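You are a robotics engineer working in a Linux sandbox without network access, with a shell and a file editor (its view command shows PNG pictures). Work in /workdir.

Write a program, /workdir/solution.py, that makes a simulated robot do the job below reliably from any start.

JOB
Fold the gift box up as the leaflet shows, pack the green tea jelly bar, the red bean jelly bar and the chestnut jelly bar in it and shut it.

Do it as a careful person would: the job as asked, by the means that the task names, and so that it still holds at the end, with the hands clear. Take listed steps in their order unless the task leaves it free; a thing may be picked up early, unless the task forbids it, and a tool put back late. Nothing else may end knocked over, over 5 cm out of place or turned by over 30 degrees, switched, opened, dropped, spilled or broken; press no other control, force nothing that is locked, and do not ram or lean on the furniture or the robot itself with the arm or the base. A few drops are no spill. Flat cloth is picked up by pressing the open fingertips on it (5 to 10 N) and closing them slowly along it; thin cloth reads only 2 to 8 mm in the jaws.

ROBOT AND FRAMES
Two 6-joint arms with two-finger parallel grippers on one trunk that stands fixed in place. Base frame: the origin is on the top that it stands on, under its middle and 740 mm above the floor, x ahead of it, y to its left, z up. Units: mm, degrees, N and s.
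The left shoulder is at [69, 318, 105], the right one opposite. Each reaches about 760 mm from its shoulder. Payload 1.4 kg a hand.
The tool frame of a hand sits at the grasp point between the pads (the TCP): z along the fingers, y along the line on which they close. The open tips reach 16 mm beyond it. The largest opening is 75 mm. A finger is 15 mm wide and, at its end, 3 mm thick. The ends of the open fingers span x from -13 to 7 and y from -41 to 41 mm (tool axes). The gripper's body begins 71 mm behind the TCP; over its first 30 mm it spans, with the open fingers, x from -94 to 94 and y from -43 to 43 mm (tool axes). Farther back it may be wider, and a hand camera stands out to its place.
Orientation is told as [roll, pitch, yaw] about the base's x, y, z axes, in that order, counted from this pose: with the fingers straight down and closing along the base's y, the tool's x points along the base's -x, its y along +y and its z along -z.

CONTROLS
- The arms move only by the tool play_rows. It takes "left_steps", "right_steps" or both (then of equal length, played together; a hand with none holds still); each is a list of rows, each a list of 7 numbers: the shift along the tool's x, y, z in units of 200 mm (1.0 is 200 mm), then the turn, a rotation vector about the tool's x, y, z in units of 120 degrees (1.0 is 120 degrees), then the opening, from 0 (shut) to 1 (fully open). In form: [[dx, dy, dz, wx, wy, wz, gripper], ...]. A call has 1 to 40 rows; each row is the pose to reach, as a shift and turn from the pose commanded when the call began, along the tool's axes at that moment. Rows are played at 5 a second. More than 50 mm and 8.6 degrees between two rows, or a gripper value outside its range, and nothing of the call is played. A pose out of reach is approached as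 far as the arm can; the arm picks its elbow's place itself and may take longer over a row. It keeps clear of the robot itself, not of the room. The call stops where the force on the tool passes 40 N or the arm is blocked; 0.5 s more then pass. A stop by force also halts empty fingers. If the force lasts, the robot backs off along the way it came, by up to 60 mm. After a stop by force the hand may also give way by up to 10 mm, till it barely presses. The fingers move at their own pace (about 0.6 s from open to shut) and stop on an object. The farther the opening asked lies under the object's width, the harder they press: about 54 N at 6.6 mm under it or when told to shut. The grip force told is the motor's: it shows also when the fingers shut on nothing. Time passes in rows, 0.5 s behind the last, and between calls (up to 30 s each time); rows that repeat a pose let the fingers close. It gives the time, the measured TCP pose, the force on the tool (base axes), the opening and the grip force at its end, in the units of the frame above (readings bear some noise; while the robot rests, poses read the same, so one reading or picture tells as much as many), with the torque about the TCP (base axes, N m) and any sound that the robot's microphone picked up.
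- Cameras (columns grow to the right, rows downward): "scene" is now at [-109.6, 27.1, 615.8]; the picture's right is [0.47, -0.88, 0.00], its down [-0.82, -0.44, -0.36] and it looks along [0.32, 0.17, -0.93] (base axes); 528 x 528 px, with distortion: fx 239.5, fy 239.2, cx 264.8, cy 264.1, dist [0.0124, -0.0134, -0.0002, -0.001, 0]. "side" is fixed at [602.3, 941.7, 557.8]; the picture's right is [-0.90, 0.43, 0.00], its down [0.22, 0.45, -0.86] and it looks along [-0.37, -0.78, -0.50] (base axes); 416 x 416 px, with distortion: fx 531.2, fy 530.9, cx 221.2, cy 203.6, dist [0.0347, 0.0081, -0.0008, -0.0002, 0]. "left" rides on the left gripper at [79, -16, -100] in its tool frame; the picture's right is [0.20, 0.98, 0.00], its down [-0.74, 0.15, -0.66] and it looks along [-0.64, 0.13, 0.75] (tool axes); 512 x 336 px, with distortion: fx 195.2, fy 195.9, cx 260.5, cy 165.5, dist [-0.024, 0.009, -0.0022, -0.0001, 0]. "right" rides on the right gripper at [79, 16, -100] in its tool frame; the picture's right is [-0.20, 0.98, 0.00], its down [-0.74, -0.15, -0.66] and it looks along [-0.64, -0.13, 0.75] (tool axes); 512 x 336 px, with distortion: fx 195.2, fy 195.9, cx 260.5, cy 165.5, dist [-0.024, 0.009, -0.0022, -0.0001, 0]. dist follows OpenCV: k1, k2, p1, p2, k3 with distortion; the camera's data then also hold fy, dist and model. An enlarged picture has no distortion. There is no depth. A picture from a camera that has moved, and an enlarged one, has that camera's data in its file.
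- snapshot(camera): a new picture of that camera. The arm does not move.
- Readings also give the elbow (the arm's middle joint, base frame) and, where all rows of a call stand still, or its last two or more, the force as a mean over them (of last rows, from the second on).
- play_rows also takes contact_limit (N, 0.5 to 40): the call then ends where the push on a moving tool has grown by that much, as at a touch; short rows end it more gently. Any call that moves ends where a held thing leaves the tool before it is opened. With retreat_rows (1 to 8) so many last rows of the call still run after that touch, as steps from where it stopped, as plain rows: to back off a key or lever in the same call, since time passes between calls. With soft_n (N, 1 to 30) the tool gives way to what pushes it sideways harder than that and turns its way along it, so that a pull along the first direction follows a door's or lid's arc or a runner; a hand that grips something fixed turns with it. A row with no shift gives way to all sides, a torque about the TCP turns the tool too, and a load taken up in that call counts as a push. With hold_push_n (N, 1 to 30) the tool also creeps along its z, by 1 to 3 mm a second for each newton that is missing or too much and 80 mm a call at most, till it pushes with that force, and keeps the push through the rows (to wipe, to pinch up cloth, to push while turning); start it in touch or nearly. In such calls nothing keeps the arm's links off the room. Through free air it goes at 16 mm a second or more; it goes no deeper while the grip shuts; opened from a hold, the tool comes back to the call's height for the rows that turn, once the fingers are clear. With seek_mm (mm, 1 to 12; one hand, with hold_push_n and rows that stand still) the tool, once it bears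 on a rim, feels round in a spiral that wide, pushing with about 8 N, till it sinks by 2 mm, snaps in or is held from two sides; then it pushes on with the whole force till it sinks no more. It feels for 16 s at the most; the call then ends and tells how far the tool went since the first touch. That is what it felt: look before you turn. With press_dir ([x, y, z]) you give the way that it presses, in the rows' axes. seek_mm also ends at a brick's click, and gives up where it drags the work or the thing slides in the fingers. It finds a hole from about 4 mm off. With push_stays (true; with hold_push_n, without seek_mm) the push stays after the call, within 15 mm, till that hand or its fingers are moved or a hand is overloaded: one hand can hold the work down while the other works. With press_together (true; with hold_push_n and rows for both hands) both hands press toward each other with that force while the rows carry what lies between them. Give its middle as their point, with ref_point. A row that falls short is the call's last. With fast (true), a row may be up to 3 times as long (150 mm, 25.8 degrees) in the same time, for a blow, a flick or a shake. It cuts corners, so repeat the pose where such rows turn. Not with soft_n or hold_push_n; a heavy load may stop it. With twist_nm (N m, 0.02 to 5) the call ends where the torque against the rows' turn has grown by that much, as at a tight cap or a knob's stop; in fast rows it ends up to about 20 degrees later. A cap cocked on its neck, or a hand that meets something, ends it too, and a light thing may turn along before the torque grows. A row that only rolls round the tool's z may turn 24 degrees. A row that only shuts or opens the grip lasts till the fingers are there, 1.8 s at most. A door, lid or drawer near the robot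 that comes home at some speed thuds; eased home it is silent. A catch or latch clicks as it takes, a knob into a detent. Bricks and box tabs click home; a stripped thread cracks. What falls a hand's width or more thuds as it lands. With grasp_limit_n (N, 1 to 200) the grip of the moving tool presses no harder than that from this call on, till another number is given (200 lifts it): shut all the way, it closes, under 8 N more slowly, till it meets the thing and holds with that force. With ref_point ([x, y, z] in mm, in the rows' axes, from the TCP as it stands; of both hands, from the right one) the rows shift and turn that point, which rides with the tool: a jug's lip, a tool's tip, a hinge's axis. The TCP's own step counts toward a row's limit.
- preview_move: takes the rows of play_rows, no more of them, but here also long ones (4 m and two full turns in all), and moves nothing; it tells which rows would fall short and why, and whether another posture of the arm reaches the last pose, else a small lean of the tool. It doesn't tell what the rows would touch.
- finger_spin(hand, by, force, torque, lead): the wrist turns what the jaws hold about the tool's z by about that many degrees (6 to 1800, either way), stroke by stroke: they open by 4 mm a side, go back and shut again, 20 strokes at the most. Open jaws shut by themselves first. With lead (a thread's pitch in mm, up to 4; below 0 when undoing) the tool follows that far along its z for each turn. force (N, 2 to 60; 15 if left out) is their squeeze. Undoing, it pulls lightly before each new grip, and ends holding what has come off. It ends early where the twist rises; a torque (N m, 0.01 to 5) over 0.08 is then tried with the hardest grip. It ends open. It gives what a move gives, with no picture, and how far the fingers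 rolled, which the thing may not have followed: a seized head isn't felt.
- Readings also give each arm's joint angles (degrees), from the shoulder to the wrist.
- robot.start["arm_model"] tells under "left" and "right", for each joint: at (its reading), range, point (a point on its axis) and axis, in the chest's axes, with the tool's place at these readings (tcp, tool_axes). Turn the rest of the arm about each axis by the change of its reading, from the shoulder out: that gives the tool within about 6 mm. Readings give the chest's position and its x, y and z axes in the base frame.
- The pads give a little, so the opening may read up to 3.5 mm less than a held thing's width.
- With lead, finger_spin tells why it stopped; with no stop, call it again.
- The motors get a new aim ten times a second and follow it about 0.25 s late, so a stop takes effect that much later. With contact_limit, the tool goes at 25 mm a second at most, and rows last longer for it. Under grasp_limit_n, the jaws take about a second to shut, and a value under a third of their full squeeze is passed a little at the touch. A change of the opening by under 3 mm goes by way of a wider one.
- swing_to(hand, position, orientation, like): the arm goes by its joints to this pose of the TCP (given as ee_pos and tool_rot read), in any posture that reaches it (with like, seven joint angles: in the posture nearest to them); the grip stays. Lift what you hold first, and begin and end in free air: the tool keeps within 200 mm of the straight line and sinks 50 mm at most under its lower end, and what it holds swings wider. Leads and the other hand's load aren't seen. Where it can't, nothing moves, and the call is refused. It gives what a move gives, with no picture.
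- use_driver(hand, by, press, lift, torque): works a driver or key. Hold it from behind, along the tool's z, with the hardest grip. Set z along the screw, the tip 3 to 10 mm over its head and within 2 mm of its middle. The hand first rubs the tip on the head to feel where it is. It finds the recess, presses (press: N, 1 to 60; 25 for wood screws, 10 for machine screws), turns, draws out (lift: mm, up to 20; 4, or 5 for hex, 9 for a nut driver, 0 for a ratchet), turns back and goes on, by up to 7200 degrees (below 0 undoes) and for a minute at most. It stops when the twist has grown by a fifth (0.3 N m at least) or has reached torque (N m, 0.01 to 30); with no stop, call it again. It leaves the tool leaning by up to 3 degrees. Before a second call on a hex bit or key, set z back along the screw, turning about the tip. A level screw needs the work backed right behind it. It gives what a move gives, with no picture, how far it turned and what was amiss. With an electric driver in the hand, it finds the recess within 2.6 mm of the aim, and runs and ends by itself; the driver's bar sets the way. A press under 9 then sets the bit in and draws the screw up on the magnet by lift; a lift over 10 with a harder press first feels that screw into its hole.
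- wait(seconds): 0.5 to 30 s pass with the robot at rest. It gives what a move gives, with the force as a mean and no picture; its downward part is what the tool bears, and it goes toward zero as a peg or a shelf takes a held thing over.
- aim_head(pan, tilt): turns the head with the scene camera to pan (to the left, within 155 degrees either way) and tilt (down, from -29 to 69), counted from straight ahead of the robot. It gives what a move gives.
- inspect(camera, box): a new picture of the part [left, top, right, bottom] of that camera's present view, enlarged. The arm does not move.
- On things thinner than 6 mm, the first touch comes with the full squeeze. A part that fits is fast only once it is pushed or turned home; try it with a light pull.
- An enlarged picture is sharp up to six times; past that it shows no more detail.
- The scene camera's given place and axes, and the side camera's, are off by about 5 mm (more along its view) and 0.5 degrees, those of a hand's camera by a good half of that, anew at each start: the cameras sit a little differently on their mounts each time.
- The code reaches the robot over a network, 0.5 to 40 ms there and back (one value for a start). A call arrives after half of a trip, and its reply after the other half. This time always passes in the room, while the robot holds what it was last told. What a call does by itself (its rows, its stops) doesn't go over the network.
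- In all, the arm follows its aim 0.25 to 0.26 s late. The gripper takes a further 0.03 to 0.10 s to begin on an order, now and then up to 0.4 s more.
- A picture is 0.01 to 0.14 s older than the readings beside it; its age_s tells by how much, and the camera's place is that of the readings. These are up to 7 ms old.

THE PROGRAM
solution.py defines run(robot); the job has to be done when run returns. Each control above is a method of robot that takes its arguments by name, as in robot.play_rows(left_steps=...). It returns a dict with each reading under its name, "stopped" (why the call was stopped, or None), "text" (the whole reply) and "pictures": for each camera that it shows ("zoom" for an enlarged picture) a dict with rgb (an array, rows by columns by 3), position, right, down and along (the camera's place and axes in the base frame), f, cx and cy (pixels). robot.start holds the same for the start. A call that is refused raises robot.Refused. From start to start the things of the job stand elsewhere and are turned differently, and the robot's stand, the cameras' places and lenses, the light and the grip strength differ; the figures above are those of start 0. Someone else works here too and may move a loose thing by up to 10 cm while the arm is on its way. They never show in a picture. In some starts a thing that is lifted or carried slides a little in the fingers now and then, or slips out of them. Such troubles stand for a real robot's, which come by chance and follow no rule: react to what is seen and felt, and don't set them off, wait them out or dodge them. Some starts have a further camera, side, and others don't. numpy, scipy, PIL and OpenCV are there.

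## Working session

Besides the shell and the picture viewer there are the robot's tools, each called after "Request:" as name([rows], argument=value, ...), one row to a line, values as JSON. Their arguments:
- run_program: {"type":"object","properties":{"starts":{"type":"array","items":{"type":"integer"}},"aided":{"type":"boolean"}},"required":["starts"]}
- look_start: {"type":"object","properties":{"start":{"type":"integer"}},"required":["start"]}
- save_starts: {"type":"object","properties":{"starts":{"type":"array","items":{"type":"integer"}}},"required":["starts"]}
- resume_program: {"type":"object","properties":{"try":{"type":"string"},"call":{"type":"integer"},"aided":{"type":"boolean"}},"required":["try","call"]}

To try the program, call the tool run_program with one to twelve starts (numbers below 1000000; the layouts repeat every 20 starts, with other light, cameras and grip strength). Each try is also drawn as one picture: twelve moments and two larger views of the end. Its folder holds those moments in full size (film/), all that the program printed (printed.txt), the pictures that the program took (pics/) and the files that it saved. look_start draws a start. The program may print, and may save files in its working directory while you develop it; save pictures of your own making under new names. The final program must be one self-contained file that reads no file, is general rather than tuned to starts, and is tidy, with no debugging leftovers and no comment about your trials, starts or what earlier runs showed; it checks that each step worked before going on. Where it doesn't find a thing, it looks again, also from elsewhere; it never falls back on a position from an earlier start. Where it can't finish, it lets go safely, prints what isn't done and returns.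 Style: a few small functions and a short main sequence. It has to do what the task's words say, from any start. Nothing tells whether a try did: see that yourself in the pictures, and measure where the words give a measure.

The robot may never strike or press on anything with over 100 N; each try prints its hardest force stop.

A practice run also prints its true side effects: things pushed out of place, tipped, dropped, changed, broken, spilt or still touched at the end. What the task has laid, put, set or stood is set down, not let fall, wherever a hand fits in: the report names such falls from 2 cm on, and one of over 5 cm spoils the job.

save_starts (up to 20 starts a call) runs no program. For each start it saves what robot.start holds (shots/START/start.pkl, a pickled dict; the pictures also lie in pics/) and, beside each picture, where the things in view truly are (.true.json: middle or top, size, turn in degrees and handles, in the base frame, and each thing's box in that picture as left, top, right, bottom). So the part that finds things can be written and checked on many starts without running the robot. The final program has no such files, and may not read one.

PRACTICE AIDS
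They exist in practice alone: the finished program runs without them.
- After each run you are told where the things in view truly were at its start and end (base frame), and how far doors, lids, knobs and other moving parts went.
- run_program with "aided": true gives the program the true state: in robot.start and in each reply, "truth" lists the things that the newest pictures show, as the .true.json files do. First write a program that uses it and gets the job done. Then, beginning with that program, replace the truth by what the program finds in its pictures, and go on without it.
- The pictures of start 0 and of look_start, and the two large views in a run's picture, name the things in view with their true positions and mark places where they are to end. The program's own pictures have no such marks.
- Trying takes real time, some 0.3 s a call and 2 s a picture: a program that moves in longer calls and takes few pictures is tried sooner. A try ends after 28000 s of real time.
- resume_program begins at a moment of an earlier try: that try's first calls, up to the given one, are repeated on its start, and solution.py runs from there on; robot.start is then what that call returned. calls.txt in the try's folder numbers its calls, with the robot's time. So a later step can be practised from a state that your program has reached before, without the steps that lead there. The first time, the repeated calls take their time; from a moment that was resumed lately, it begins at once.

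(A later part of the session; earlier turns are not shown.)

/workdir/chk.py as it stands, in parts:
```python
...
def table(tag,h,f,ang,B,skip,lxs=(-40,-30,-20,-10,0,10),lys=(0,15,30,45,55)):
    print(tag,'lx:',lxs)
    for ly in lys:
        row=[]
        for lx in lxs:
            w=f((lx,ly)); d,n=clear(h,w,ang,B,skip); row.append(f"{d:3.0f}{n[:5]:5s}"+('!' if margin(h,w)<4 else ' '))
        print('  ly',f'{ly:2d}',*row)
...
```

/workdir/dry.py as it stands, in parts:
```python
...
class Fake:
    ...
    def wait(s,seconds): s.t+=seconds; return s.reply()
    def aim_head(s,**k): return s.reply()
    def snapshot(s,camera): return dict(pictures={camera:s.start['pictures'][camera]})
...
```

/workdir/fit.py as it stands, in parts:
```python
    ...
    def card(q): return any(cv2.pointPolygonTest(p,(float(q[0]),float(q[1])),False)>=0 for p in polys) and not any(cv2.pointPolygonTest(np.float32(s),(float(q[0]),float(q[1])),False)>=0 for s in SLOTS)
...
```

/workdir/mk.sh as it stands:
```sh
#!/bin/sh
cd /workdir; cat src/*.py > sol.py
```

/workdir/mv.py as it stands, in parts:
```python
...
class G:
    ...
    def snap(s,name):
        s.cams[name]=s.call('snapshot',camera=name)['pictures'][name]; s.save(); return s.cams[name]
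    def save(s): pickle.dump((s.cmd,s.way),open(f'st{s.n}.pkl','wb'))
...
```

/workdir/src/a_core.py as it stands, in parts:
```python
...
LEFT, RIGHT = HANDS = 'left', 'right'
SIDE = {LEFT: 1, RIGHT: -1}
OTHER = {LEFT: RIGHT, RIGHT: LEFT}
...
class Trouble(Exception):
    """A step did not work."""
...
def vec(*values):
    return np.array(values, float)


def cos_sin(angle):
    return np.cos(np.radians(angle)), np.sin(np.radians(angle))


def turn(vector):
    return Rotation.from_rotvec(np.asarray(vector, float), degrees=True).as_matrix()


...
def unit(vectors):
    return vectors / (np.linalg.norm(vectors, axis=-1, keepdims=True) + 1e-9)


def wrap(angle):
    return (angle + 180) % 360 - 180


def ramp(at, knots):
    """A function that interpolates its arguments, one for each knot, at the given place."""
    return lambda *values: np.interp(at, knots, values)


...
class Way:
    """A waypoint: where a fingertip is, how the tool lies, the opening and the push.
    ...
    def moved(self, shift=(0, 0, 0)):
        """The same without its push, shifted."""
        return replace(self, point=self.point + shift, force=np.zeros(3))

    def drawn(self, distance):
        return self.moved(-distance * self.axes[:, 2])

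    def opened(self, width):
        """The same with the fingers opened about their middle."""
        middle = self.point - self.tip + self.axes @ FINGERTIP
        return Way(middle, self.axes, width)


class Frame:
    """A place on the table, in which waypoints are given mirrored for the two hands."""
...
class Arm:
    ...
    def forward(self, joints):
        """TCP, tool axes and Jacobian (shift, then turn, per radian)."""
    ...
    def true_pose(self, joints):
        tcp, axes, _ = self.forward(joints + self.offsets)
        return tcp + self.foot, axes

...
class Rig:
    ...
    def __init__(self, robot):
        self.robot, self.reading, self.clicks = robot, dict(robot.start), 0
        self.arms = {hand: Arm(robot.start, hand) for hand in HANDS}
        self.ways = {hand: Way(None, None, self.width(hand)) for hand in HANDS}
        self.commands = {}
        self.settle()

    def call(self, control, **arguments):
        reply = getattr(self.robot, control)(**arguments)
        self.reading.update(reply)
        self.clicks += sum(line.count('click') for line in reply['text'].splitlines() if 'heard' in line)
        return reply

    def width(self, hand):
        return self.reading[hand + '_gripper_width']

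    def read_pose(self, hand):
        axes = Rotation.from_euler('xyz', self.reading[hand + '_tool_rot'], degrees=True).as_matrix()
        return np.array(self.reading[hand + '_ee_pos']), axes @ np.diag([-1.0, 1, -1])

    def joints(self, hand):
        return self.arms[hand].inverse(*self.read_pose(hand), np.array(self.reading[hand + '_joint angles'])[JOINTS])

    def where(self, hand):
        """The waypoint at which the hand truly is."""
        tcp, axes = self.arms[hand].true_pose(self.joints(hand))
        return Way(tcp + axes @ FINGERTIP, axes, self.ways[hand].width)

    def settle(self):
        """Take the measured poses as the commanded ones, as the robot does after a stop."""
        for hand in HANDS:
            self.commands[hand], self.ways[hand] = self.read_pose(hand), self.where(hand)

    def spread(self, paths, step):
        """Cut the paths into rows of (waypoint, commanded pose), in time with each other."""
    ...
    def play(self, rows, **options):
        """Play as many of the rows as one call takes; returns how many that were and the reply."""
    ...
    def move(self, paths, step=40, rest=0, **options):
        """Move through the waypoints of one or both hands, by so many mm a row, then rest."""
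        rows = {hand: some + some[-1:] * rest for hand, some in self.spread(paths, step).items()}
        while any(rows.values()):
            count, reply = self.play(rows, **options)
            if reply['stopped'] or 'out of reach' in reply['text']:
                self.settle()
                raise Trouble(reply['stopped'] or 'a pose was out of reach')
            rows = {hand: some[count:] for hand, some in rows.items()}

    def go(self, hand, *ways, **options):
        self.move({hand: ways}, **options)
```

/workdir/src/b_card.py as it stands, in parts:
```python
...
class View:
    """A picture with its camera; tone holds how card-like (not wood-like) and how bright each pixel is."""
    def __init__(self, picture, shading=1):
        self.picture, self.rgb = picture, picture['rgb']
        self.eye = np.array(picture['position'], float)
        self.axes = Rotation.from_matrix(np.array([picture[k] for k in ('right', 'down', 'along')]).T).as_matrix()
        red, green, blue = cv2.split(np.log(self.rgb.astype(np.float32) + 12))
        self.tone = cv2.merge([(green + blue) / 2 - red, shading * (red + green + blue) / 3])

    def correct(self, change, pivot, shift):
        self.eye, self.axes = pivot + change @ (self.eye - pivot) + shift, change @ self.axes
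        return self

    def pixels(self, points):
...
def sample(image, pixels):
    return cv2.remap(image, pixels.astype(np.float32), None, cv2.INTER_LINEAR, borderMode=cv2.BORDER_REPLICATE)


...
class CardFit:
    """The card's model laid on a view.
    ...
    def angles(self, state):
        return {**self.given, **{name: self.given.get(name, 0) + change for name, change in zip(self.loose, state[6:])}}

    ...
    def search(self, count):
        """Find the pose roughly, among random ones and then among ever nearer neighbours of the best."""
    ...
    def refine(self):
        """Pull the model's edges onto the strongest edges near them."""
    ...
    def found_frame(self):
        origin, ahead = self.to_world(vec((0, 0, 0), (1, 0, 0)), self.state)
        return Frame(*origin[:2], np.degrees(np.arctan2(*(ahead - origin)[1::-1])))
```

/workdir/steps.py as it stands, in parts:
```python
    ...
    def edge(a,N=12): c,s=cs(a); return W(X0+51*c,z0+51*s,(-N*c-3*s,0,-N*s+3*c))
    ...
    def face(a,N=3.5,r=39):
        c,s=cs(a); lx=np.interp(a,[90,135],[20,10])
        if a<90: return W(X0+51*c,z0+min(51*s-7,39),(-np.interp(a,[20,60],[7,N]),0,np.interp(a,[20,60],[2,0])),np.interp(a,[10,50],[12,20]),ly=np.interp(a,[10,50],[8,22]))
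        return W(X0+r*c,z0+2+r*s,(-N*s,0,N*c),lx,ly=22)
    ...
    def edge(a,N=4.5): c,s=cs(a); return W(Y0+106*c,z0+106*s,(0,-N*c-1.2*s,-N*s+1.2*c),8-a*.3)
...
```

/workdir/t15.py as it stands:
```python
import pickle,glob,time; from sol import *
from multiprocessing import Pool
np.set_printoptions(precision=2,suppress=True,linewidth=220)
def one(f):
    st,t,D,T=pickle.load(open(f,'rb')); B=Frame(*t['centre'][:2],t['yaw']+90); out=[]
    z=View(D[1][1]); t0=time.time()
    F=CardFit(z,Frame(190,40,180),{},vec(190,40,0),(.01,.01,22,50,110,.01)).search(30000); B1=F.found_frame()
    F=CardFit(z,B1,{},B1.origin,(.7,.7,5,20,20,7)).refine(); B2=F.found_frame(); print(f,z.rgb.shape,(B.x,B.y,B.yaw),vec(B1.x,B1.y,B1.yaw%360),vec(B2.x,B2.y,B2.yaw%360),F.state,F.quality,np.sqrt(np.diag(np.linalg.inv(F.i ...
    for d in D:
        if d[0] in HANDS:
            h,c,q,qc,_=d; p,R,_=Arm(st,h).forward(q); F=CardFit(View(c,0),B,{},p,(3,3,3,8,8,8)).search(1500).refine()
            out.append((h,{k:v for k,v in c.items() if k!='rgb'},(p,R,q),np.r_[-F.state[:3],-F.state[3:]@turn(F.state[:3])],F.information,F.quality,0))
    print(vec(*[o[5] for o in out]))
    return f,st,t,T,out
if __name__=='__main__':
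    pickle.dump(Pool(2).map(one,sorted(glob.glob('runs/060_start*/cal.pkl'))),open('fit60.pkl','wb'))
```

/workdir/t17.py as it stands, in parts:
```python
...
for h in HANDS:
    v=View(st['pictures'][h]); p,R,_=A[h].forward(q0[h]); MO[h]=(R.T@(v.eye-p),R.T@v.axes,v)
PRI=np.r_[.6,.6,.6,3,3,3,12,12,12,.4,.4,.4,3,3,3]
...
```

```bash
cd /workdir; python3 - <<'E'
s=open('src/b_card.py').read()
s=s.replace('''        self.tone = cv2.merge([(green + blue) / 2 - red, shading * (red + green + blue) / 3])
''','''        pale, bright = (green + blue) / 2 - red, (red + green + blue) / 3
        dark = cv2.erode(cv2.GaussianBlur(bright, (0, 0), 1), np.ones((3, 3))) < np.percentile(bright, 85) - 0.9
        pale[dark] = np.percentile(pale[~dark], 90)
        self.tone = cv2.merge([pale, shading * bright])
''')
open('src/b_card.py','w').write(s)
E
./mk.sh; python3 t15.py | grep -v runs;  python3 t13.py off,cam,base,v off,cam,base,sag
cat > src/c_job.py <<'E'


# ---------------------------------------------------------------- the work place

class Bench(Rig):
    """The robot with what it knows about the box and the table."""

    def __init__(self, robot):
        super().__init__(robot)
        self.box, self.angles, self.edge = Frame(190, 0, 180), {}, None
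        self.levelling = np.eye(3), np.zeros(3), np.zeros(3)
        self.call('aim_head', pan=0, tilt=69)
        self.overview = self.call('snapshot', camera='scene')['pictures']['scene']

    def way(self, hand, *place, **pose):
        return self.box.way(hand, place, **pose)

    def zoom(self, middle, half):
        """An enlarged picture from the head of the square of that half width around a point."""
        whole = View(self.overview)
        size = half * self.overview['f'] / ((middle - whole.eye) @ whole.axes[:, 2])
        spot = np.clip(whole.pixels(middle), size, vec(*whole.rgb.shape[1::-1]) - size)
        reply = self.call('inspect', camera='scene', box=[int(v) for v in (*spot - size, *spot + size)])
        return View(reply['pictures']['zoom']).correct(*self.levelling)

    def hand_view(self, hand):
        """A picture from a hand's camera, with the camera put where it truly is."""
        view, arm = View(self.call('snapshot', camera=hand)['pictures'][hand], shading=0), self.arms[hand]
        (tcp, axes), (true_tcp, true_axes) = self.read_pose(hand), arm.true_pose(self.joints(hand))
        view.correct(turn(axes @ arm.mount[:3]), view.eye, axes @ arm.mount[3:])
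        return view.correct(true_axes @ axes.T, tcp, true_tcp - tcp)

    def look(self, **loose):
        """Measure the box's place and the named creases (each with its doubt), searching wider if need be."""
        loose = {name.replace('_', ' '): doubt for name, doubt in loose.items()}
        for half, doubt, count in ((270, (5, 10, 10), 2000), (400, (18, 65, 65), 30000)):
            view = self.zoom(self.box.origin + vec(0, 0, 30), half)
            fit = CardFit(view, self.box, self.angles, self.box.origin, (0.01, 0.01, *doubt, 0.01), loose)
            if fit.search(count).refine().quality > 0.55:
                self.box, self.angles = fit.found_frame(), fit.angles(fit.state)
                return
        raise Trouble('the box is not to be seen')

    def aside(self, *hands):
        """Take free hands up and out to their own sides."""
        self.move({hand: [self.ways[hand].moved((0, 0, max(0, 85 - self.ways[hand].point[2]))),
                          Frame(0, 0, 0).way(hand, (290, 270, 110), lean=(0, 15), camera=150)] for hand in hands})


def find_card(bench):
    """Find the flat card and the table's front edge, and level the head camera's view on the card."""
    bench.move({hand: [Frame(0, 0, 0).way(hand, (350, 330, 105), camera=180)] for hand in HANDS})
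    for half in (430, 520):
        view = bench.zoom(bench.box.origin, half)
        fit = CardFit(view, bench.box, {}, bench.box.origin, (0.01, 0.01, 24, 60, 150, 0.01)).search(60000)
        rough = fit.found_frame()
        fit = CardFit(bench.zoom(rough.at(LEFT, 50, 0, 0), 270), rough, {}, rough.origin, (0.7, 0.7, 3, 8, 8, 7))
        if fit.search(2000).refine().quality > 0.6:
            break
    else:
        raise Trouble('the flat card is not to be seen')
    bench.box = fit.found_frame()
    middle = rough.origin + fit.state[3:6]
    bench.levelling = bench.box.axes @ (turn(fit.state[:3]) @ rough.axes).T, middle, bench.box.origin - middle
    xs, ys = np.meshgrid(np.arange(200.0, 480), np.arange(-200.0, 200, 5))
    bright = sample(view.tone, view.correct(*bench.levelling).pixels(np.dstack([xs, ys, 0 * xs])))[..., 1]
    bench.edge = np.median(xs[0, gaussian_filter1d(bright, 2, axis=1, order=1).argmin(axis=1)])


def arm_errors(bench, hand, view):
    """How the arm's 15 errors turn and shift its camera about the TCP."""
    arm = bench.arms[hand]
    tcp, axes, jacobian = arm.forward(bench.joints(hand))
    effect = np.zeros((6, 15))
    effect[:3, :6], effect[3:, :6], effect[3:, 6:9] = jacobian[3:], np.radians(jacobian[:3]), np.eye(3)
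    effect[:3, 9:12], effect[3:, 9:12], effect[3:, 12:] = axes, np.radians(np.cross(axes.T, tcp - view.eye)).T, axes
    return tcp, effect


def calibrate(bench, hand):
    """Look at the flat card from several poses and work out the arm's errors."""
    over, sights = Frame(230, 0.6 * bench.box.y, 0), []
    for *place, lean, camera in ((10, 100, 80, (10, 45), 180), (-40, 40, 80, (10, 25), 180),
                                 (-40, 100, 120, (-35, 45), 180), (10, -20, 80, (-35, 0), 140),
                                 (60, -20, 120, (-35, 45), 35), (-40, 100, 80, (-35, 25), 35),
                                 (10, 40, 80, (10, 0), 35), (10, 80, 90, (0, 20), 100)):
        bench.go(hand, over.way(hand, place, lean, camera))
        view = bench.hand_view(hand)
        sights.append((view, *arm_errors(bench, hand, view)))
    bench.aside(hand)
    errors, agreeing = fit_errors(bench.box, sights)
    if agreeing < 5:
        raise Trouble(f'the {hand} camera does not see the card where the head does')
    arm = bench.arms[hand]
    arm.offsets, arm.foot, arm.mount = errors[:6], errors[6:9], errors[9:]
    bench.ways[hand] = bench.where(hand)


def fit_errors(card, sights):
    """The errors that best explain where the card shows in the pictures, and how many pictures agree."""
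    errors, prior = np.zeros(15), np.diag(vec(*[0.6] * 3, *[3] * 3, *[12] * 3, *[0.4] * 3, *[3.5] * 3) ** -2)
    for doubt in (vec(2.5, 2.5, 2.5, 7, 7, 7), vec(0.8, 0.8, 0.8, 3, 3, 3)):
        terms = []
        for view, tcp, effect in sights:
            guess = effect @ errors
            view = View(view.picture, shading=0).correct(turn(guess[:3]), tcp, guess[3:])
            fit = CardFit(view, card, {}, tcp + guess[3:], doubt).search(1500).refine()
            seen = np.linalg.inv(fit.information - np.diag(0.99 / doubt ** 2))
            weight = np.linalg.inv(seen + np.diag(vec(0.2, 0.2, 0.2, 0.7, 0.7, 0.7) ** 2))
            terms.append((effect, guess - seen @ fit.information @ fit.state, weight))
        trust = np.ones(len(terms))
        for _ in range(8):
            errors = np.linalg.solve(prior + sum(t * e.T @ w @ e for t, (e, _, w) in zip(trust, terms)),
                                     sum(t * e.T @ w @ x for t, (e, x, w) in zip(trust, terms)))
            trust = 1 / (1 + vec(*[(x - e @ errors) @ w @ (x - e @ errors) for e, x, w in terms]) / 15)
    return errors, (trust > 0.35).sum()
E
cat > src/d_walls.py <<'E'


# ---------------------------------------------------------------- holding and moving the box

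def press_on(bench, hand, way, push):
    """Set the closed fingers down at a waypoint on the card and press."""
    bench.go(hand, way.drawn(85), way.drawn(10))
    bench.go(hand, way, replace(way, force=vec(0, 0, -push)), step=8, rest=1)


def lift_off(bench, hand):
    way = bench.ways[hand]
    bench.go(hand, way.moved(), way.moved((0, 0, 8)), step=8)
    bench.go(hand, way.drawn(85))


def let_go(bench, hand, width=30):
    way = bench.ways[hand]
    bench.go(hand, way.opened(way.width), way.opened(width), step=15, rest=1)
    bench.go(hand, way.opened(width).drawn(75))


def pinch_front(bench, hand, place, **pose):
    """Take the front wall between the fingers, from above."""
    way = bench.way(hand, -57, *place, width=40, **pose)
    bench.go(hand, way.drawn(70), way)
    bench.go(hand, way.opened(0), rest=2)
    return way.opened(0)


def slide(bench, hand, goal):
    """Take the box, which the hand has hold of, along the table to the goal."""
    start, way = bench.box, bench.ways[hand].moved()
    swing, ways = goal.yaw - start.yaw, [way]
    for share in np.linspace(0, 1, int(abs(swing) / 7) + 2)[1:]:
        change, middle = turn([0, 0, swing * share]), start.origin + (goal.origin - start.origin) * share
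        ways.append(Way(middle + change @ (way.point - start.origin), change @ way.axes))
    bench.go(hand, *ways, step=25, rest=1)
    bench.box = goal


def hold(bench, hand, goal=None):
    """Pinch the front wall, bring the box to the goal, and keep it pressed on the table."""
    pinch_front(bench, hand, (60, 22), lean=(0, 27))
    if goal:
        slide(bench, hand, Frame(goal.x, goal.y, bench.box.yaw + wrap(goal.yaw - bench.box.yaw)))
    bench.go(hand, replace(bench.ways[hand], force=vec(0, 0, -14)), step=10, rest=1)


def work_place(bench, gap, y=0):
    """The box with its lid toward the table's edge and its middle so far from it."""
    return Frame(bench.edge - gap, y, 0)


# ---------------------------------------------------------------- front wall and back wall

def front_way(bench, hand, angle, push=1):
    """The finger's straight side bears on the front wall's edge, later its tip on the wall's face."""
    (c, s), at = cos_sin(angle), ramp(angle, (0, 20, 45, 72, 110, 150))
    lean = at(18, 18, 18, 18, 16, 12)
    lean_c, lean_s = cos_sin(lean)
    x, z = (51.5 * c - 14 * lean_s, 51.5 * s - 14 * lean_c) if angle < 72 else np.multiply(at(0, 0, 0, 38, 41, 43), (c, s))
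    along, across = push * at(7, 5, 1, 0, 0, 0), push * at(3.5, 4, 4, 4, 4, 4.5)
    ahead = Frame(bench.box.x, bench.box.y, bench.box.yaw + 180)
    return ahead.way(hand, (56 + x + s + 7 * lean_c, 30, 1 + z - c - 7 * lean_s), (lean, at(8, 10, 15, 20, 22, 22)), 180,
                     force=(-along * c - across * s, 0, across * c - along * s))


def drag_to_edge(bench, hand):
    """With a finger on the box's floor, drag the card till its front wall hangs over the table's edge."""
    for _ in range(5):
        lifted = front_way(bench, OTHER[hand], 0).point
        pull = vec(bench.edge + 30 - lifted[0], np.clip(bench.box.y, -60, 70) - bench.box.y, 0)
        ahead = Frame(bench.box.x, bench.box.y, bench.box.yaw + 180)
        way = ahead.way(hand, (-8, 42, 2), lean=(-15, 25))
        if abs(pull[0]) < 7:
            return way
        press_on(bench, hand, way, 8)
        pulling = replace(way, force=vec(0, 0, -8) + 3.5 * unit(pull))
        bench.go(hand, pulling, replace(pulling, point=way.point + 1.12 * pull), step=12)
        bench.go(hand, replace(bench.ways[hand], force=vec(0, 0, -6)))
        lift_off(bench, hand)
        bench.box = Frame(bench.box.x + pull[0], bench.box.y + pull[1], bench.box.yaw)
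        bench.look()
    raise Trouble('the card does not follow the finger')


def fold_front_wall(bench):
    holder = LEFT if bench.box.y > 0 else RIGHT
    hand = OTHER[holder]
    press_on(bench, holder, drag_to_edge(bench, holder), 24)
    near = front_way(bench, hand, 0, push=0)
    out = near.moved(bench.box.along(hand, -14, 0, 0))
    bench.go(hand, out.moved((0, 0, 60)), out)
    bench.go(hand, near, *[front_way(bench, hand, a) for a in (0, 8, 16, 25, 35, 45, 58, 72)], step=8)
    bench.go(hand, *[front_way(bench, hand, a) for a in (85, 100, 115, 130, 140, 149)], step=10, rest=1)
    bench.call('wait', seconds=14)
    bench.go(hand, *[front_way(bench, hand, a, push=0) for a in (140, 120, 100, 80)],
             front_way(bench, hand, 80, push=0).moved(bench.box.along(hand, -12, 0, 10)), step=15)
    lift_off(bench, holder)
    bench.aside(*HANDS)
    bench.angles['front'] = 88
    bench.look(front=20)


def turn_round(bench):
    """Turn the card by its front wall, in two grips, till the lid hangs over the table's edge."""
    goal = work_place(bench, 100)
    for camera, yaw in ((-90, 292), (90, 360)):
        bench.box = Frame(bench.box.x, bench.box.y, bench.box.yaw % 360)
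        if camera > 0:
            bench.go(LEFT, *[bench.way(LEFT, -57, -35, 92, camera=c, width=30) for c in (-150, -210)])
        pinch_front(bench, LEFT, (-35, 22), camera=camera)
        slide(bench, LEFT, Frame(goal.x, goal.y, yaw))
        let_go(bench, LEFT)
        bench.look(front=8)


def lid_way(bench, hand, angle, push):
    """The finger lies behind the lid, and comes down onto the back wall as the fold deepens."""
    (c, s), at = cos_sin(angle), ramp(angle, (-9, 0, 30, 60, 90, 115, 135, 150))
    reach = at(168, 168, 168, 150, 105, 65, 43, 43)
    return bench.way(hand, 56 + reach * c + 2 * s, at(68, 68, 66, 62, 58, 50, 40, 40), reach * s - 2 * c,
                     lean=(at(0, 0, 5, 15, 28, 24, 15, 10), at(60, 60, 62, 60, 45, 30, 22, 20)), camera=180,
                     force=(-push * s, 0, push * c))


def fold_back_wall(bench, hand=RIGHT):
    holder = OTHER[hand]
    press_on(bench, holder, bench.way(holder, 0, 170, 1, lean=(-3, 27), camera=197), 24)
    under = lid_way(bench, hand, -9, 0)
    bench.go(hand, under.moved(bench.box.along(hand, 0, 110, 110)), under.moved(bench.box.along(hand, 0, 60, 0)))
    bench.go(hand, under, *[lid_way(bench, hand, a, push) for a, push in (
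        (0, 1), (15, 1.2), (30, 1.2), (45, 1.2), (60, 1.2), (75, 1.4), (90, 1.6), (103, 2), (115, 2.6), (125, 3.2), (135, 4))], step=22)
    bench.go(hand, lid_way(bench, hand, 143, 5), lid_way(bench, hand, 149, 6), step=8, rest=1)
    bench.call('wait', seconds=14)
    bench.go(hand, *[lid_way(bench, hand, a, 0) for a in (135, 115, 100, 90)],
             lid_way(bench, hand, 75, 0).moved(bench.box.along(hand, 15, 0, 0)),
             bench.way(hand, 50, 185, 90, lean=(15, 40), camera=180), step=30)
    lift_off(bench, holder)
    bench.aside(*HANDS)
    bench.angles['back'] = 86
    bench.look(front=8, back=15, lid=8)


# ---------------------------------------------------------------- ears and side walls

def ear_way(bench, hand, end, angle, push=1.3):
    """The fingertip low on the far end of an ear; end is 1 for the back ear and -1 for the front one."""
    (c, s), at = cos_sin(angle), ramp(angle, (-25, 40, 95))
    lean, camera = ((-6, at(48, 52, 57)), 182) if end > 0 else ((at(-15, -12, -14), at(35, 45, 54)), at(200, 185, 180))
    return bench.way(hand, end * (58 - 42 * s + 5 * c), 93 + 42 * c + 5 * s, 14, lean=lean, camera=camera,
                     force=(-end * push * c, -push * s, 0))


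def fold_ears(bench, hand):
    """Sweep each ear of this side round, then push both on into the box with the open fingers."""
    def both(y, width, z=16, push=0):
        at = ramp(y, (60, 130))
        return bench.way(hand, 0, y, z, lean=(at(-2, -10), at(22, 35)), width=width, force=(0, -push, 0))

    def off(way, *shift):
        return way.moved(bench.box.along(hand, *shift))

    front, back = ear_way(bench, hand, -1, -28, 0), ear_way(bench, hand, 1, -28, 0)
    bench.go(hand, off(front, -38, 0, 80), off(front, -38, 0, 0), front)
    bench.go(hand, *[ear_way(bench, hand, -1, a) for a in (-10, 10, 30, 50, 70, 85, 95)], step=20)
    bench.go(hand, off(bench.ways[hand], 0, 75, 15), off(back, 0, 45, 10), back)
    bench.go(hand, *[ear_way(bench, hand, 1, a) for a in (-10, 10, 30, 50, 70, 85, 98)], step=20)
    bench.go(hand, off(bench.ways[hand], 0, 70, 25), both(150, 72, z=70))
    bench.go(hand, both(142, 72), both(120, 70), both(108, 48, push=1.5), both(90, 42, push=2), step=15)
    bench.go(hand, both(74, 48, push=1.5), both(64, 60, push=1), step=10, rest=1)
    bench.call('wait', seconds=10)
    bench.go(hand, both(64, 44), both(70, 30, z=68), step=25)
    bench.aside(hand)
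    bench.angles.update({f'{hand} front ear': 86, f'{hand} back ear': 86})
    bench.look(front=5, back=8, lid=5, **{f'{hand} front ear': 15, f'{hand} back ear': 15})


def right_back_wall(bench, hand):
    """Push the back wall upright again by its lid."""
    bench.go(hand, bench.way(hand, 110, 175, 115, lean=(8, 55), camera=180), lid_way(bench, hand, 55, 0))
    bench.go(hand, *[lid_way(bench, hand, a, 1.2) for a in (65, 80, 90, 98)], step=20, rest=2)
    bench.go(hand, lid_way(bench, hand, 75, 0), bench.way(hand, 80, 180, 105, lean=(15, 48), camera=180))


def raise_way(bench, hand, angle):
    """The inner finger under the side flap."""
    (c, s), at = cos_sin(angle), ramp(angle, (1, 15, 30, 50, 75, 100))
    reach = at(96, 92, 89, 88, 88, 88)
    return bench.way(hand, at(0, 0, 0, 0, -5, -10), 96 + reach * c, 1 + reach * s,
                     lean=(at(0, 0, 0, -5, -20, -24), at(54, 54, 50, 42, 36, 34)), camera=180,
                     force=(0, -1.3 * max(s, 0.4), 1.3 * c), pad=-1)


def roll_way(bench, hand, angle):
    """The inner finger rolls the lining over the rim while the outer one backs the side wall."""
    (c, s), at = cos_sin(angle), ramp(angle, (20, 45, 90, 120, 150, 180))
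    reach = at(35, 36, 38, 40, 41, 41)
    return bench.way(hand, -10, 93 - reach * s + at(5, 4, 1, -1, -2, -3), 52 + reach * c + at(1, 2, 3, 1, 0, 0),
                     lean=(-24, at(35, 32, 22, 12, 5, 2)), camera=180, width=at(30, 52, 54, 44, 28, 7),
                     force=(0, at(-2.8, -2.2, 0, 0, 0, 0), at(-1, -2.2, -3, -1.5, 0, 0)), pad=-1)


def roll_side_wall(bench, hand):
    """The holding hand tips the box so that a finger gets under the flap; it is raised, rolled over and pinched."""
    holder = OTHER[hand]
    held, pivot = bench.ways[holder], bench.box.at(holder, 0, 95.5, 0)
    tip = turn(bench.box.axes[:, 0] * -SIDE[holder] * 9)

    def under(y, z):
        return bench.way(hand, 0, y, z, lean=(0, 54), camera=180, pad=-1)

    bench.move({hand: [under(235, 60), under(228, 7)],
                holder: [held.moved(), Way(pivot + tip @ (held.point - pivot), tip @ held.axes)]}, rest=1)
    bench.go(hand, under(188, 7), step=20)
    bench.move({hand: [under(186, 12), raise_way(bench, hand, 15)], holder: [held.moved(), held]}, step=10, rest=1)
    bench.go(hand, *[raise_way(bench, hand, a) for a in (30, 45, 60, 75, 88, 100)], step=15, rest=1)
    bench.go(hand, *[roll_way(bench, hand, a) for a in (35, 50, 70, 90, 105, 120, 135, 150, 165)], step=12, rest=1)
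    bench.go(hand, roll_way(bench, hand, 180), bench.way(hand, -10, 93, 11, lean=(-24, 2), camera=180), step=8, rest=3)
    snapped = bench.width(hand) < 10
    let_go(bench, hand)
    bench.angles.update({f'{hand} side': 88, f'{hand} rim': 85, f'{hand} lining': 95,
                         f'{hand} front ear': 90, f'{hand} back ear': 90})
    return snapped


def lock_side_wall(bench, hand):
    """Press on the rim till the lining's tabs click into the floor."""
    def rim(z, push=0):
        return bench.way(hand, -10, 92, z, lean=(-5, 8), force=(0, 0, -push))

    bench.go(hand, rim(85), rim(60))
    bench.go(hand, rim(52, 2), rim(50, 16), step=8, rest=2)
    bench.go(hand, rim(56), rim(85), step=15)
E
python3 - <<'E'
s=open('/workdir/src/a_core.py').read()
old=s[s.index("        rows = {hand: some + some[-1:] * rest"):s.index("    def go(self")]
new='''        rows = {hand: some + some[-1:] * rest for hand, some in self.spread(paths, step).items()}
        while any(rows.values()):
            count, reply = self.play(rows, **options)
            if reply['stopped'] or 'out of reach' in reply['text']:
                goals = {hand: [way for way, _ in some] for hand, some in rows.items()}
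                kept = {hand: [way] for hand, way in self.ways.items() if hand not in rows}
                self.settle()
                if 'left the tool' not in (reply['stopped'] or '') or self.carrying:
                    raise Trouble(reply['stopped'] or 'a pose was out of reach')
                row = int(re.search(r'row (\\d+)', reply['stopped']).group(1))
                return self.move({**kept, **{hand: ways[row - 1:] for hand, ways in goals.items()}}, step, **options)
            rows = {hand: some[count:] for hand, some in rows.items()}

'''
s=s.replace(old,new).replace("self.robot, self.reading, self.clicks = robot, dict(robot.start), 0","self.robot, self.reading, self.clicks, self.carrying = robot, dict(robot.start), 0, False")
open('/workdir/src/a_core.py','w').write(s)
E
grep -h "left the tool" runs/*/printed.txt | sort | uniq -c | head; grep -h heard runs/*/printed.txt | sort | uniq -c | head
```

```text
[0.9  0.98 0.89 0.87 0.99 0.99 0.57 0.93 0.72 0.78 0.7  0.73 0.95 0.94 0.68 0.87 0.79 0.76 0.9  0.94]
[0.97 0.95 0.94 0.86 0.98 0.93 0.63 0.86 0.87 0.61 0.62 0.68 0.91 0.82 0.7  0.7  0.8  0.6  0.95 0.94]
[0.93 0.91 0.79 0.79 0.98 0.91 0.63 0.75 0.76 0.71 0.7  0.7  0.87 0.84 0.6  0.75 0.86 0.67 0.94 0.93]
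[0.94 0.78 1.   0.69 0.99 0.92 0.8  0.87 0.84 0.59 0.7  0.77 0.85 0.82 0.8  0.35 0.79 0.58 0.94 0.79]
['off', 'cam', 'base', 'v']
   start1 l [-0.72 -0.27  0.06 -1.68  0.68 -1.36] [-0.1   0.19  0.12 -7.66 -0.91  3.55] [-10.37  -5.61  -1.44] z [2.24 0.53 6.12]
   start1 r [-0.21 -0.53  1.41  1.64  1.52 -1.44] [-0.07  0.28 -0.23 -1.25  3.11 -4.13] [12.01  5.73 -3.19] z [1.91 1.18 4.63]
   start2 l [ 0.2  -0.18  0.56 -0.83  1.04 -0.14] [ 0.1  -0.13 -0.05 -4.34  1.59  1.87] [-2.25 -1.03 -0.34] z [0.71 0.62 4.96]
   start2 r [-1.04 -0.53  0.16  2.31 -0.25 -1.14] [-0.41 -0.2  -0.01  1.5   0.03 -2.92] [ 4.53  4.15 -5.42] z [3.34 2.26 5.71]
   start5 l [ 0.03 -0.19 -0.69 -3.12  0.7   0.18] [-0.12  0.21 -0.05 -7.63  1.92  4.37] [-16.19  -1.64  -2.96] z [1.8  1.15 5.92]
   start5 r [ 0.22  0.06  0.73 -1.04  2.09  1.5 ] [-0.34 -0.51  0.11 -3.54 -2.04  2.7 ] [-1.58  3.27 -0.67] z [0.08 1.81 3.79]
   start9 l [-0.7  -0.49  0.42 -1.05 -0.95 -1.03] [-0.46  0.19 -0.01 -0.3   0.4  -1.46] [-5.42 -0.11 -1.78] z [1.25 1.08 4.59]
   start9 r [ 0.78 -0.17  0.2  -4.02 -0.17  0.33] [ 0.06  0.08 -0.02 -1.87  0.1   3.19] [-13.31  -2.16  -1.46] z [2.15 4.15 5.81]
   rms [0.77 0.79 0.34 1.25 2.02 2.02]
['off', 'cam', 'base', 'sag']
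   rms [0.77 0.76 0.34 1.27 2.03 1.88]
      1 !! [] stopped in row 21 (right hand): the held thing left the tool; the commanded pose is now the measured one
      1 !! [] stopped in row 4 (left hand): the held thing left the tool; the commanded pose is now the measured one
      1 !! [] stopped in row 5 (left hand): the held thing left the tool; the commanded pose is now the measured one
      2 !! ['heard: click, click'] None
      1 !! ['heard: thud, thud'] None
```

```bash
cd /workdir; ls; cat mk.sh; wc -l src/*.py; cat src/a_core.py
```

```text
__pycache__
boxm.py
cal0.pkl
chk.py
dry.py
dv.py
fit.py
fit0.pkl
fit60.pkl
grip.py
kin.py
lib.py
mk.sh
mv.py
pics
runs
shots
sol.py
solution.py
src
start0
steps.py
t1.py
t10.py
t11.py
t12.py
t13.py
t14.py
t15.py
t16.py
t17.py
t2.py
t3.py
t4.py
t5.py
t6.py
t7.py
t8.py
t9.py
tmp
viz.py
#!/bin/sh
cd /workdir; cat src/*.py > sol.py
  249 src/a_core.py
  205 src/b_card.py
  116 src/c_job.py
  235 src/d_walls.py
  805 total
"""Fold the gift box, pack the three jelly bars and shut the lid.

Lengths are in mm, angles in degrees, forces in N. Poses at the box are given in its own
frame: X toward the lid, Y toward the hand that works, z up from the table.
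"""
import re
from dataclasses import dataclass, field, replace

import cv2
import numpy as np
from scipy.ndimage import gaussian_filter1d
from scipy.spatial.transform import Rotation

LEFT, RIGHT = HANDS = 'left', 'right'
SIDE = {LEFT: 1, RIGHT: -1}
OTHER = {LEFT: RIGHT, RIGHT: LEFT}
JOINTS = [0, 1, 3, 4, 5, 6]
STIFFNESS = np.array([80, 80, 80, 10, 10, 10]) * 1000.0
FINGERTIP = np.array([-3.0, 0, 16])


class Trouble(Exception):
    """A step did not work."""


# ---------------------------------------------------------------- geometry

def vec(*values):
    return np.array(values, float)


def cos_sin(angle):
    return np.cos(np.radians(angle)), np.sin(np.radians(angle))


def turn(vector):
    return Rotation.from_rotvec(np.asarray(vector, float), degrees=True).as_matrix()


def turn_of(matrix):
    return Rotation.from_matrix(matrix).as_rotvec(degrees=True)


def unit(vectors):
    return vectors / (np.linalg.norm(vectors, axis=-1, keepdims=True) + 1e-9)


def wrap(angle):
    return (angle + 180) % 360 - 180


def ramp(at, knots):
    """A function that interpolates its arguments, one for each knot, at the given place."""
    return lambda *values: np.interp(at, knots, values)


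@dataclass
class Way:
    """A waypoint: where a fingertip is, how the tool lies, the opening and the push.

    pad 0 means the point between the tips, +1 and -1 the tip of one finger.
    """
    point: np.ndarray
    axes: np.ndarray
    width: float = 0
    force: np.ndarray = field(default_factory=lambda: np.zeros(3))
    pad: float = 0

    @property
    def tip(self):
        return self.axes @ (FINGERTIP + vec(0, self.pad * self.width / 2, 0))

    def toward(self, other, share):
        def mix(a, b):
            return a + (b - a) * share
        axes = self.axes @ turn(turn_of(self.axes.T @ other.axes) * share)
        return Way(mix(self.point, other.point), axes, mix(self.width, other.width),
                   mix(self.force, other.force), mix(self.pad, other.pad))

    def moved(self, shift=(0, 0, 0)):
        """The same without its push, shifted."""
        return replace(self, point=self.point + shift, force=np.zeros(3))

    def drawn(self, distance):
        return self.moved(-distance * self.axes[:, 2])

    def opened(self, width):
        """The same with the fingers opened about their middle."""
        middle = self.point - self.tip + self.axes @ FINGERTIP
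        return Way(middle, self.axes, width)


class Frame:
    """A place on the table, in which waypoints are given mirrored for the two hands."""

    def __init__(self, x, y, yaw):
        self.x, self.y, self.yaw = x, y, yaw
        self.origin, self.axes = vec(x, y, 0), turn([0, 0, yaw])

    def along(self, hand, x, y, z):
        return self.axes @ vec(x, SIDE[hand] * y, z)

    def at(self, hand, x, y, z):
        return self.origin + self.along(hand, x, y, z)

    def way(self, hand, place, lean=(0, 0), camera=90, width=0, force=(0, 0, 0), pad=0, pitch=0):
        """lean tips the wrist toward X and Y; camera is the bearing of the tool's camera side."""
        side = SIDE[hand]
        axes = (turn([0, -pitch, 0]) @ turn([-side * lean[1], lean[0], 0])
                @ turn([0, 0, side * camera]) @ np.diag([1.0, -1, -1]))
        return Way(self.at(hand, *place), self.axes @ axes, width, self.along(hand, *force), side * pad)


# ---------------------------------------------------------------- arms

class Arm:
    """Kinematics of one arm, with the errors of its joints, its foot and its camera mount."""

    def __init__(self, start, hand):
        model, chest = start['arm_model'][hand], np.array(start['chest position'])
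        self.zero = np.array(model['at'])[JOINTS]
        self.limits = np.array(model['range'])[JOINTS]
        self.joint_axes = unit(np.array(model['axis'])[JOINTS])
        self.joint_points = np.array(model['point'])[JOINTS] + chest
        self.tcp = np.array(model['tcp']) + chest
        self.tool = Rotation.from_matrix(np.array(model['tool_axes']).T).as_matrix()
        self.offsets, self.foot, self.mount = np.zeros(6), np.zeros(3), np.zeros(6)

    def forward(self, joints):
        """TCP, tool axes and Jacobian (shift, then turn, per radian)."""
        axes, shift, lines = np.eye(3), np.zeros(3), []
        steps = turn(self.joint_axes * (joints - self.zero)[:, None])
        for axis, point, step in zip(self.joint_axes, self.joint_points, steps):
            lines.append((axes @ axis, axes @ point + shift))
            axes, shift = axes @ step, shift + axes @ (point - step @ point)
        tcp = axes @ self.tcp + shift
        directions, points = np.array(lines).transpose(1, 0, 2)
        return tcp, axes @ self.tool, np.vstack([np.cross(directions, tcp - points).T, directions.T])

    def inverse(self, tcp, axes, joints):
        for _ in range(60):
            now, now_axes, jacobian = self.forward(joints)
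            error = np.r_[tcp - now, 200 * np.radians(turn_of(axes @ now_axes.T))]
            if np.linalg.norm(error) < 0.05:
                break
            jacobian[3:] *= 200
            step = np.degrees(np.linalg.solve(jacobian.T @ jacobian + 25 * np.eye(6), jacobian.T @ error))
            joints = joints + step * min(1, 20 / np.abs(step).max())
        return joints

    def true_pose(self, joints):
        tcp, axes, _ = self.forward(joints + self.offsets)
        return tcp + self.foot, axes

    def command(self, way, joints):
        """The joint command at which the soft arm rests on the waypoint with its push."""
        joints = self.inverse(way.point - way.tip - self.foot, way.axes, joints)
        torque = self.forward(joints)[2].T @ np.r_[way.force, np.cross(way.tip, way.force)]
        return joints + np.degrees(torque / STIFFNESS) - self.offsets


class Rig:
    """Both arms, moved through waypoints."""

    def __init__(self, robot):
        self.robot, self.reading, self.clicks, self.carrying = robot, dict(robot.start), 0, False
        self.arms = {hand: Arm(robot.start, hand) for hand in HANDS}
        self.ways = {hand: Way(None, None, self.width(hand)) for hand in HANDS}
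        self.commands = {}
        self.settle()

    def call(self, control, **arguments):
        reply = getattr(self.robot, control)(**arguments)
        self.reading.update(reply)
        self.clicks += sum(line.count('click') for line in reply['text'].splitlines() if 'heard' in line)
        return reply

    def width(self, hand):
        return self.reading[hand + '_gripper_width']

    def read_pose(self, hand):
        axes = Rotation.from_euler('xyz', self.reading[hand + '_tool_rot'], degrees=True).as_matrix()
        return np.array(self.reading[hand + '_ee_pos']), axes @ np.diag([-1.0, 1, -1])

    def joints(self, hand):
        return self.arms[hand].inverse(*self.read_pose(hand), np.array(self.reading[hand + '_joint angles'])[JOINTS])

    def where(self, hand):
        """The waypoint at which the hand truly is."""
        tcp, axes = self.arms[hand].true_pose(self.joints(hand))
        return Way(tcp + axes @ FINGERTIP, axes, self.ways[hand].width)

    def settle(self):
        """Take the measured poses as the commanded ones, as the robot does after a stop."""
        for hand in HANDS:
            self.commands[hand], self.ways[hand] = self.read_pose(hand), self.where(hand)

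    def spread(self, paths, step):
        """Cut the paths into rows of (waypoint, commanded pose), in time with each other."""
        rows = {hand: [] for hand in paths}
        joints = {hand: self.joints(hand) for hand in paths}
        for index in range(max(map(len, paths.values()))):
            legs, count = {}, 1
            for hand, path in paths.items():
                arm, goal = self.arms[hand], path[min(index, len(path) - 1)]
                start, (tcp, axes) = rows[hand][-1] if index else (self.ways[hand], self.commands[hand])
                end, end_axes, _ = arm.forward(arm.command(goal, joints[hand]))
                length = np.linalg.norm(goal.point - start.point) + 2 * np.linalg.norm(goal.force - start.force)
                count = max(count, length / step, abs(goal.width - start.width) / step,
                            np.linalg.norm(end - tcp) / 42, np.linalg.norm(turn_of(axes.T @ end_axes)) / 7.3)
                legs[hand] = start, goal
            for hand, (start, goal) in legs.items():
                for share in np.linspace(0, 1, int(np.ceil(count)) + 1)[1:]:
                    way = start.toward(goal, share)
                    joints[hand] = self.arms[hand].command(way, joints[hand])
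                    rows[hand].append((way, self.arms[hand].forward(joints[hand])[:2]))
        return rows

    def play(self, rows, **options):
        """Play as many of the rows as one call takes; returns how many that were and the reply."""
        steps = {}
        for hand in rows:
            tcp, axes = self.commands[hand]
            steps[hand] = np.array([[*axes.T @ (point - tcp) / 200, *turn_of(axes.T @ tool) / 120, way.width / 75]
                                    for way, (point, tool) in rows[hand][:40]])
        far = np.any([np.linalg.norm(step[:, 3:6], axis=1) > 0.9 for step in steps.values()], axis=0)
        count = far.argmax() if far.any() else len(far)
        reply = self.call('play_rows', **{hand + '_steps': steps[hand][:count].tolist() for hand in rows}, **options)
        for hand in rows:
            self.ways[hand], self.commands[hand] = rows[hand][count - 1]
        return count, reply

    def move(self, paths, step=40, rest=0, **options):
        """Move through the waypoints of one or both hands, by so many mm a row, then rest."""
        rows = {hand: some + some[-1:] * rest for hand, some in self.spread(paths, step).items()}
        while any(rows.values()):
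            count, reply = self.play(rows, **options)
            if reply['stopped'] or 'out of reach' in reply['text']:
                goals = {hand: [way for way, _ in some] for hand, some in rows.items()}
                kept = {hand: [way] for hand, way in self.ways.items() if hand not in rows}
                self.settle()
                if 'left the tool' not in (reply['stopped'] or '') or self.carrying:
                    raise Trouble(reply['stopped'] or 'a pose was out of reach')
                row = int(re.search(r'row (\d+)', reply['stopped']).group(1))
                return self.move({**kept, **{hand: ways[row - 1:] for hand, ways in goals.items()}}, step, **options)
            rows = {hand: some[count:] for hand, some in rows.items()}

    def go(self, hand, *ways, **options):
        self.move({hand: ways}, **options)
```

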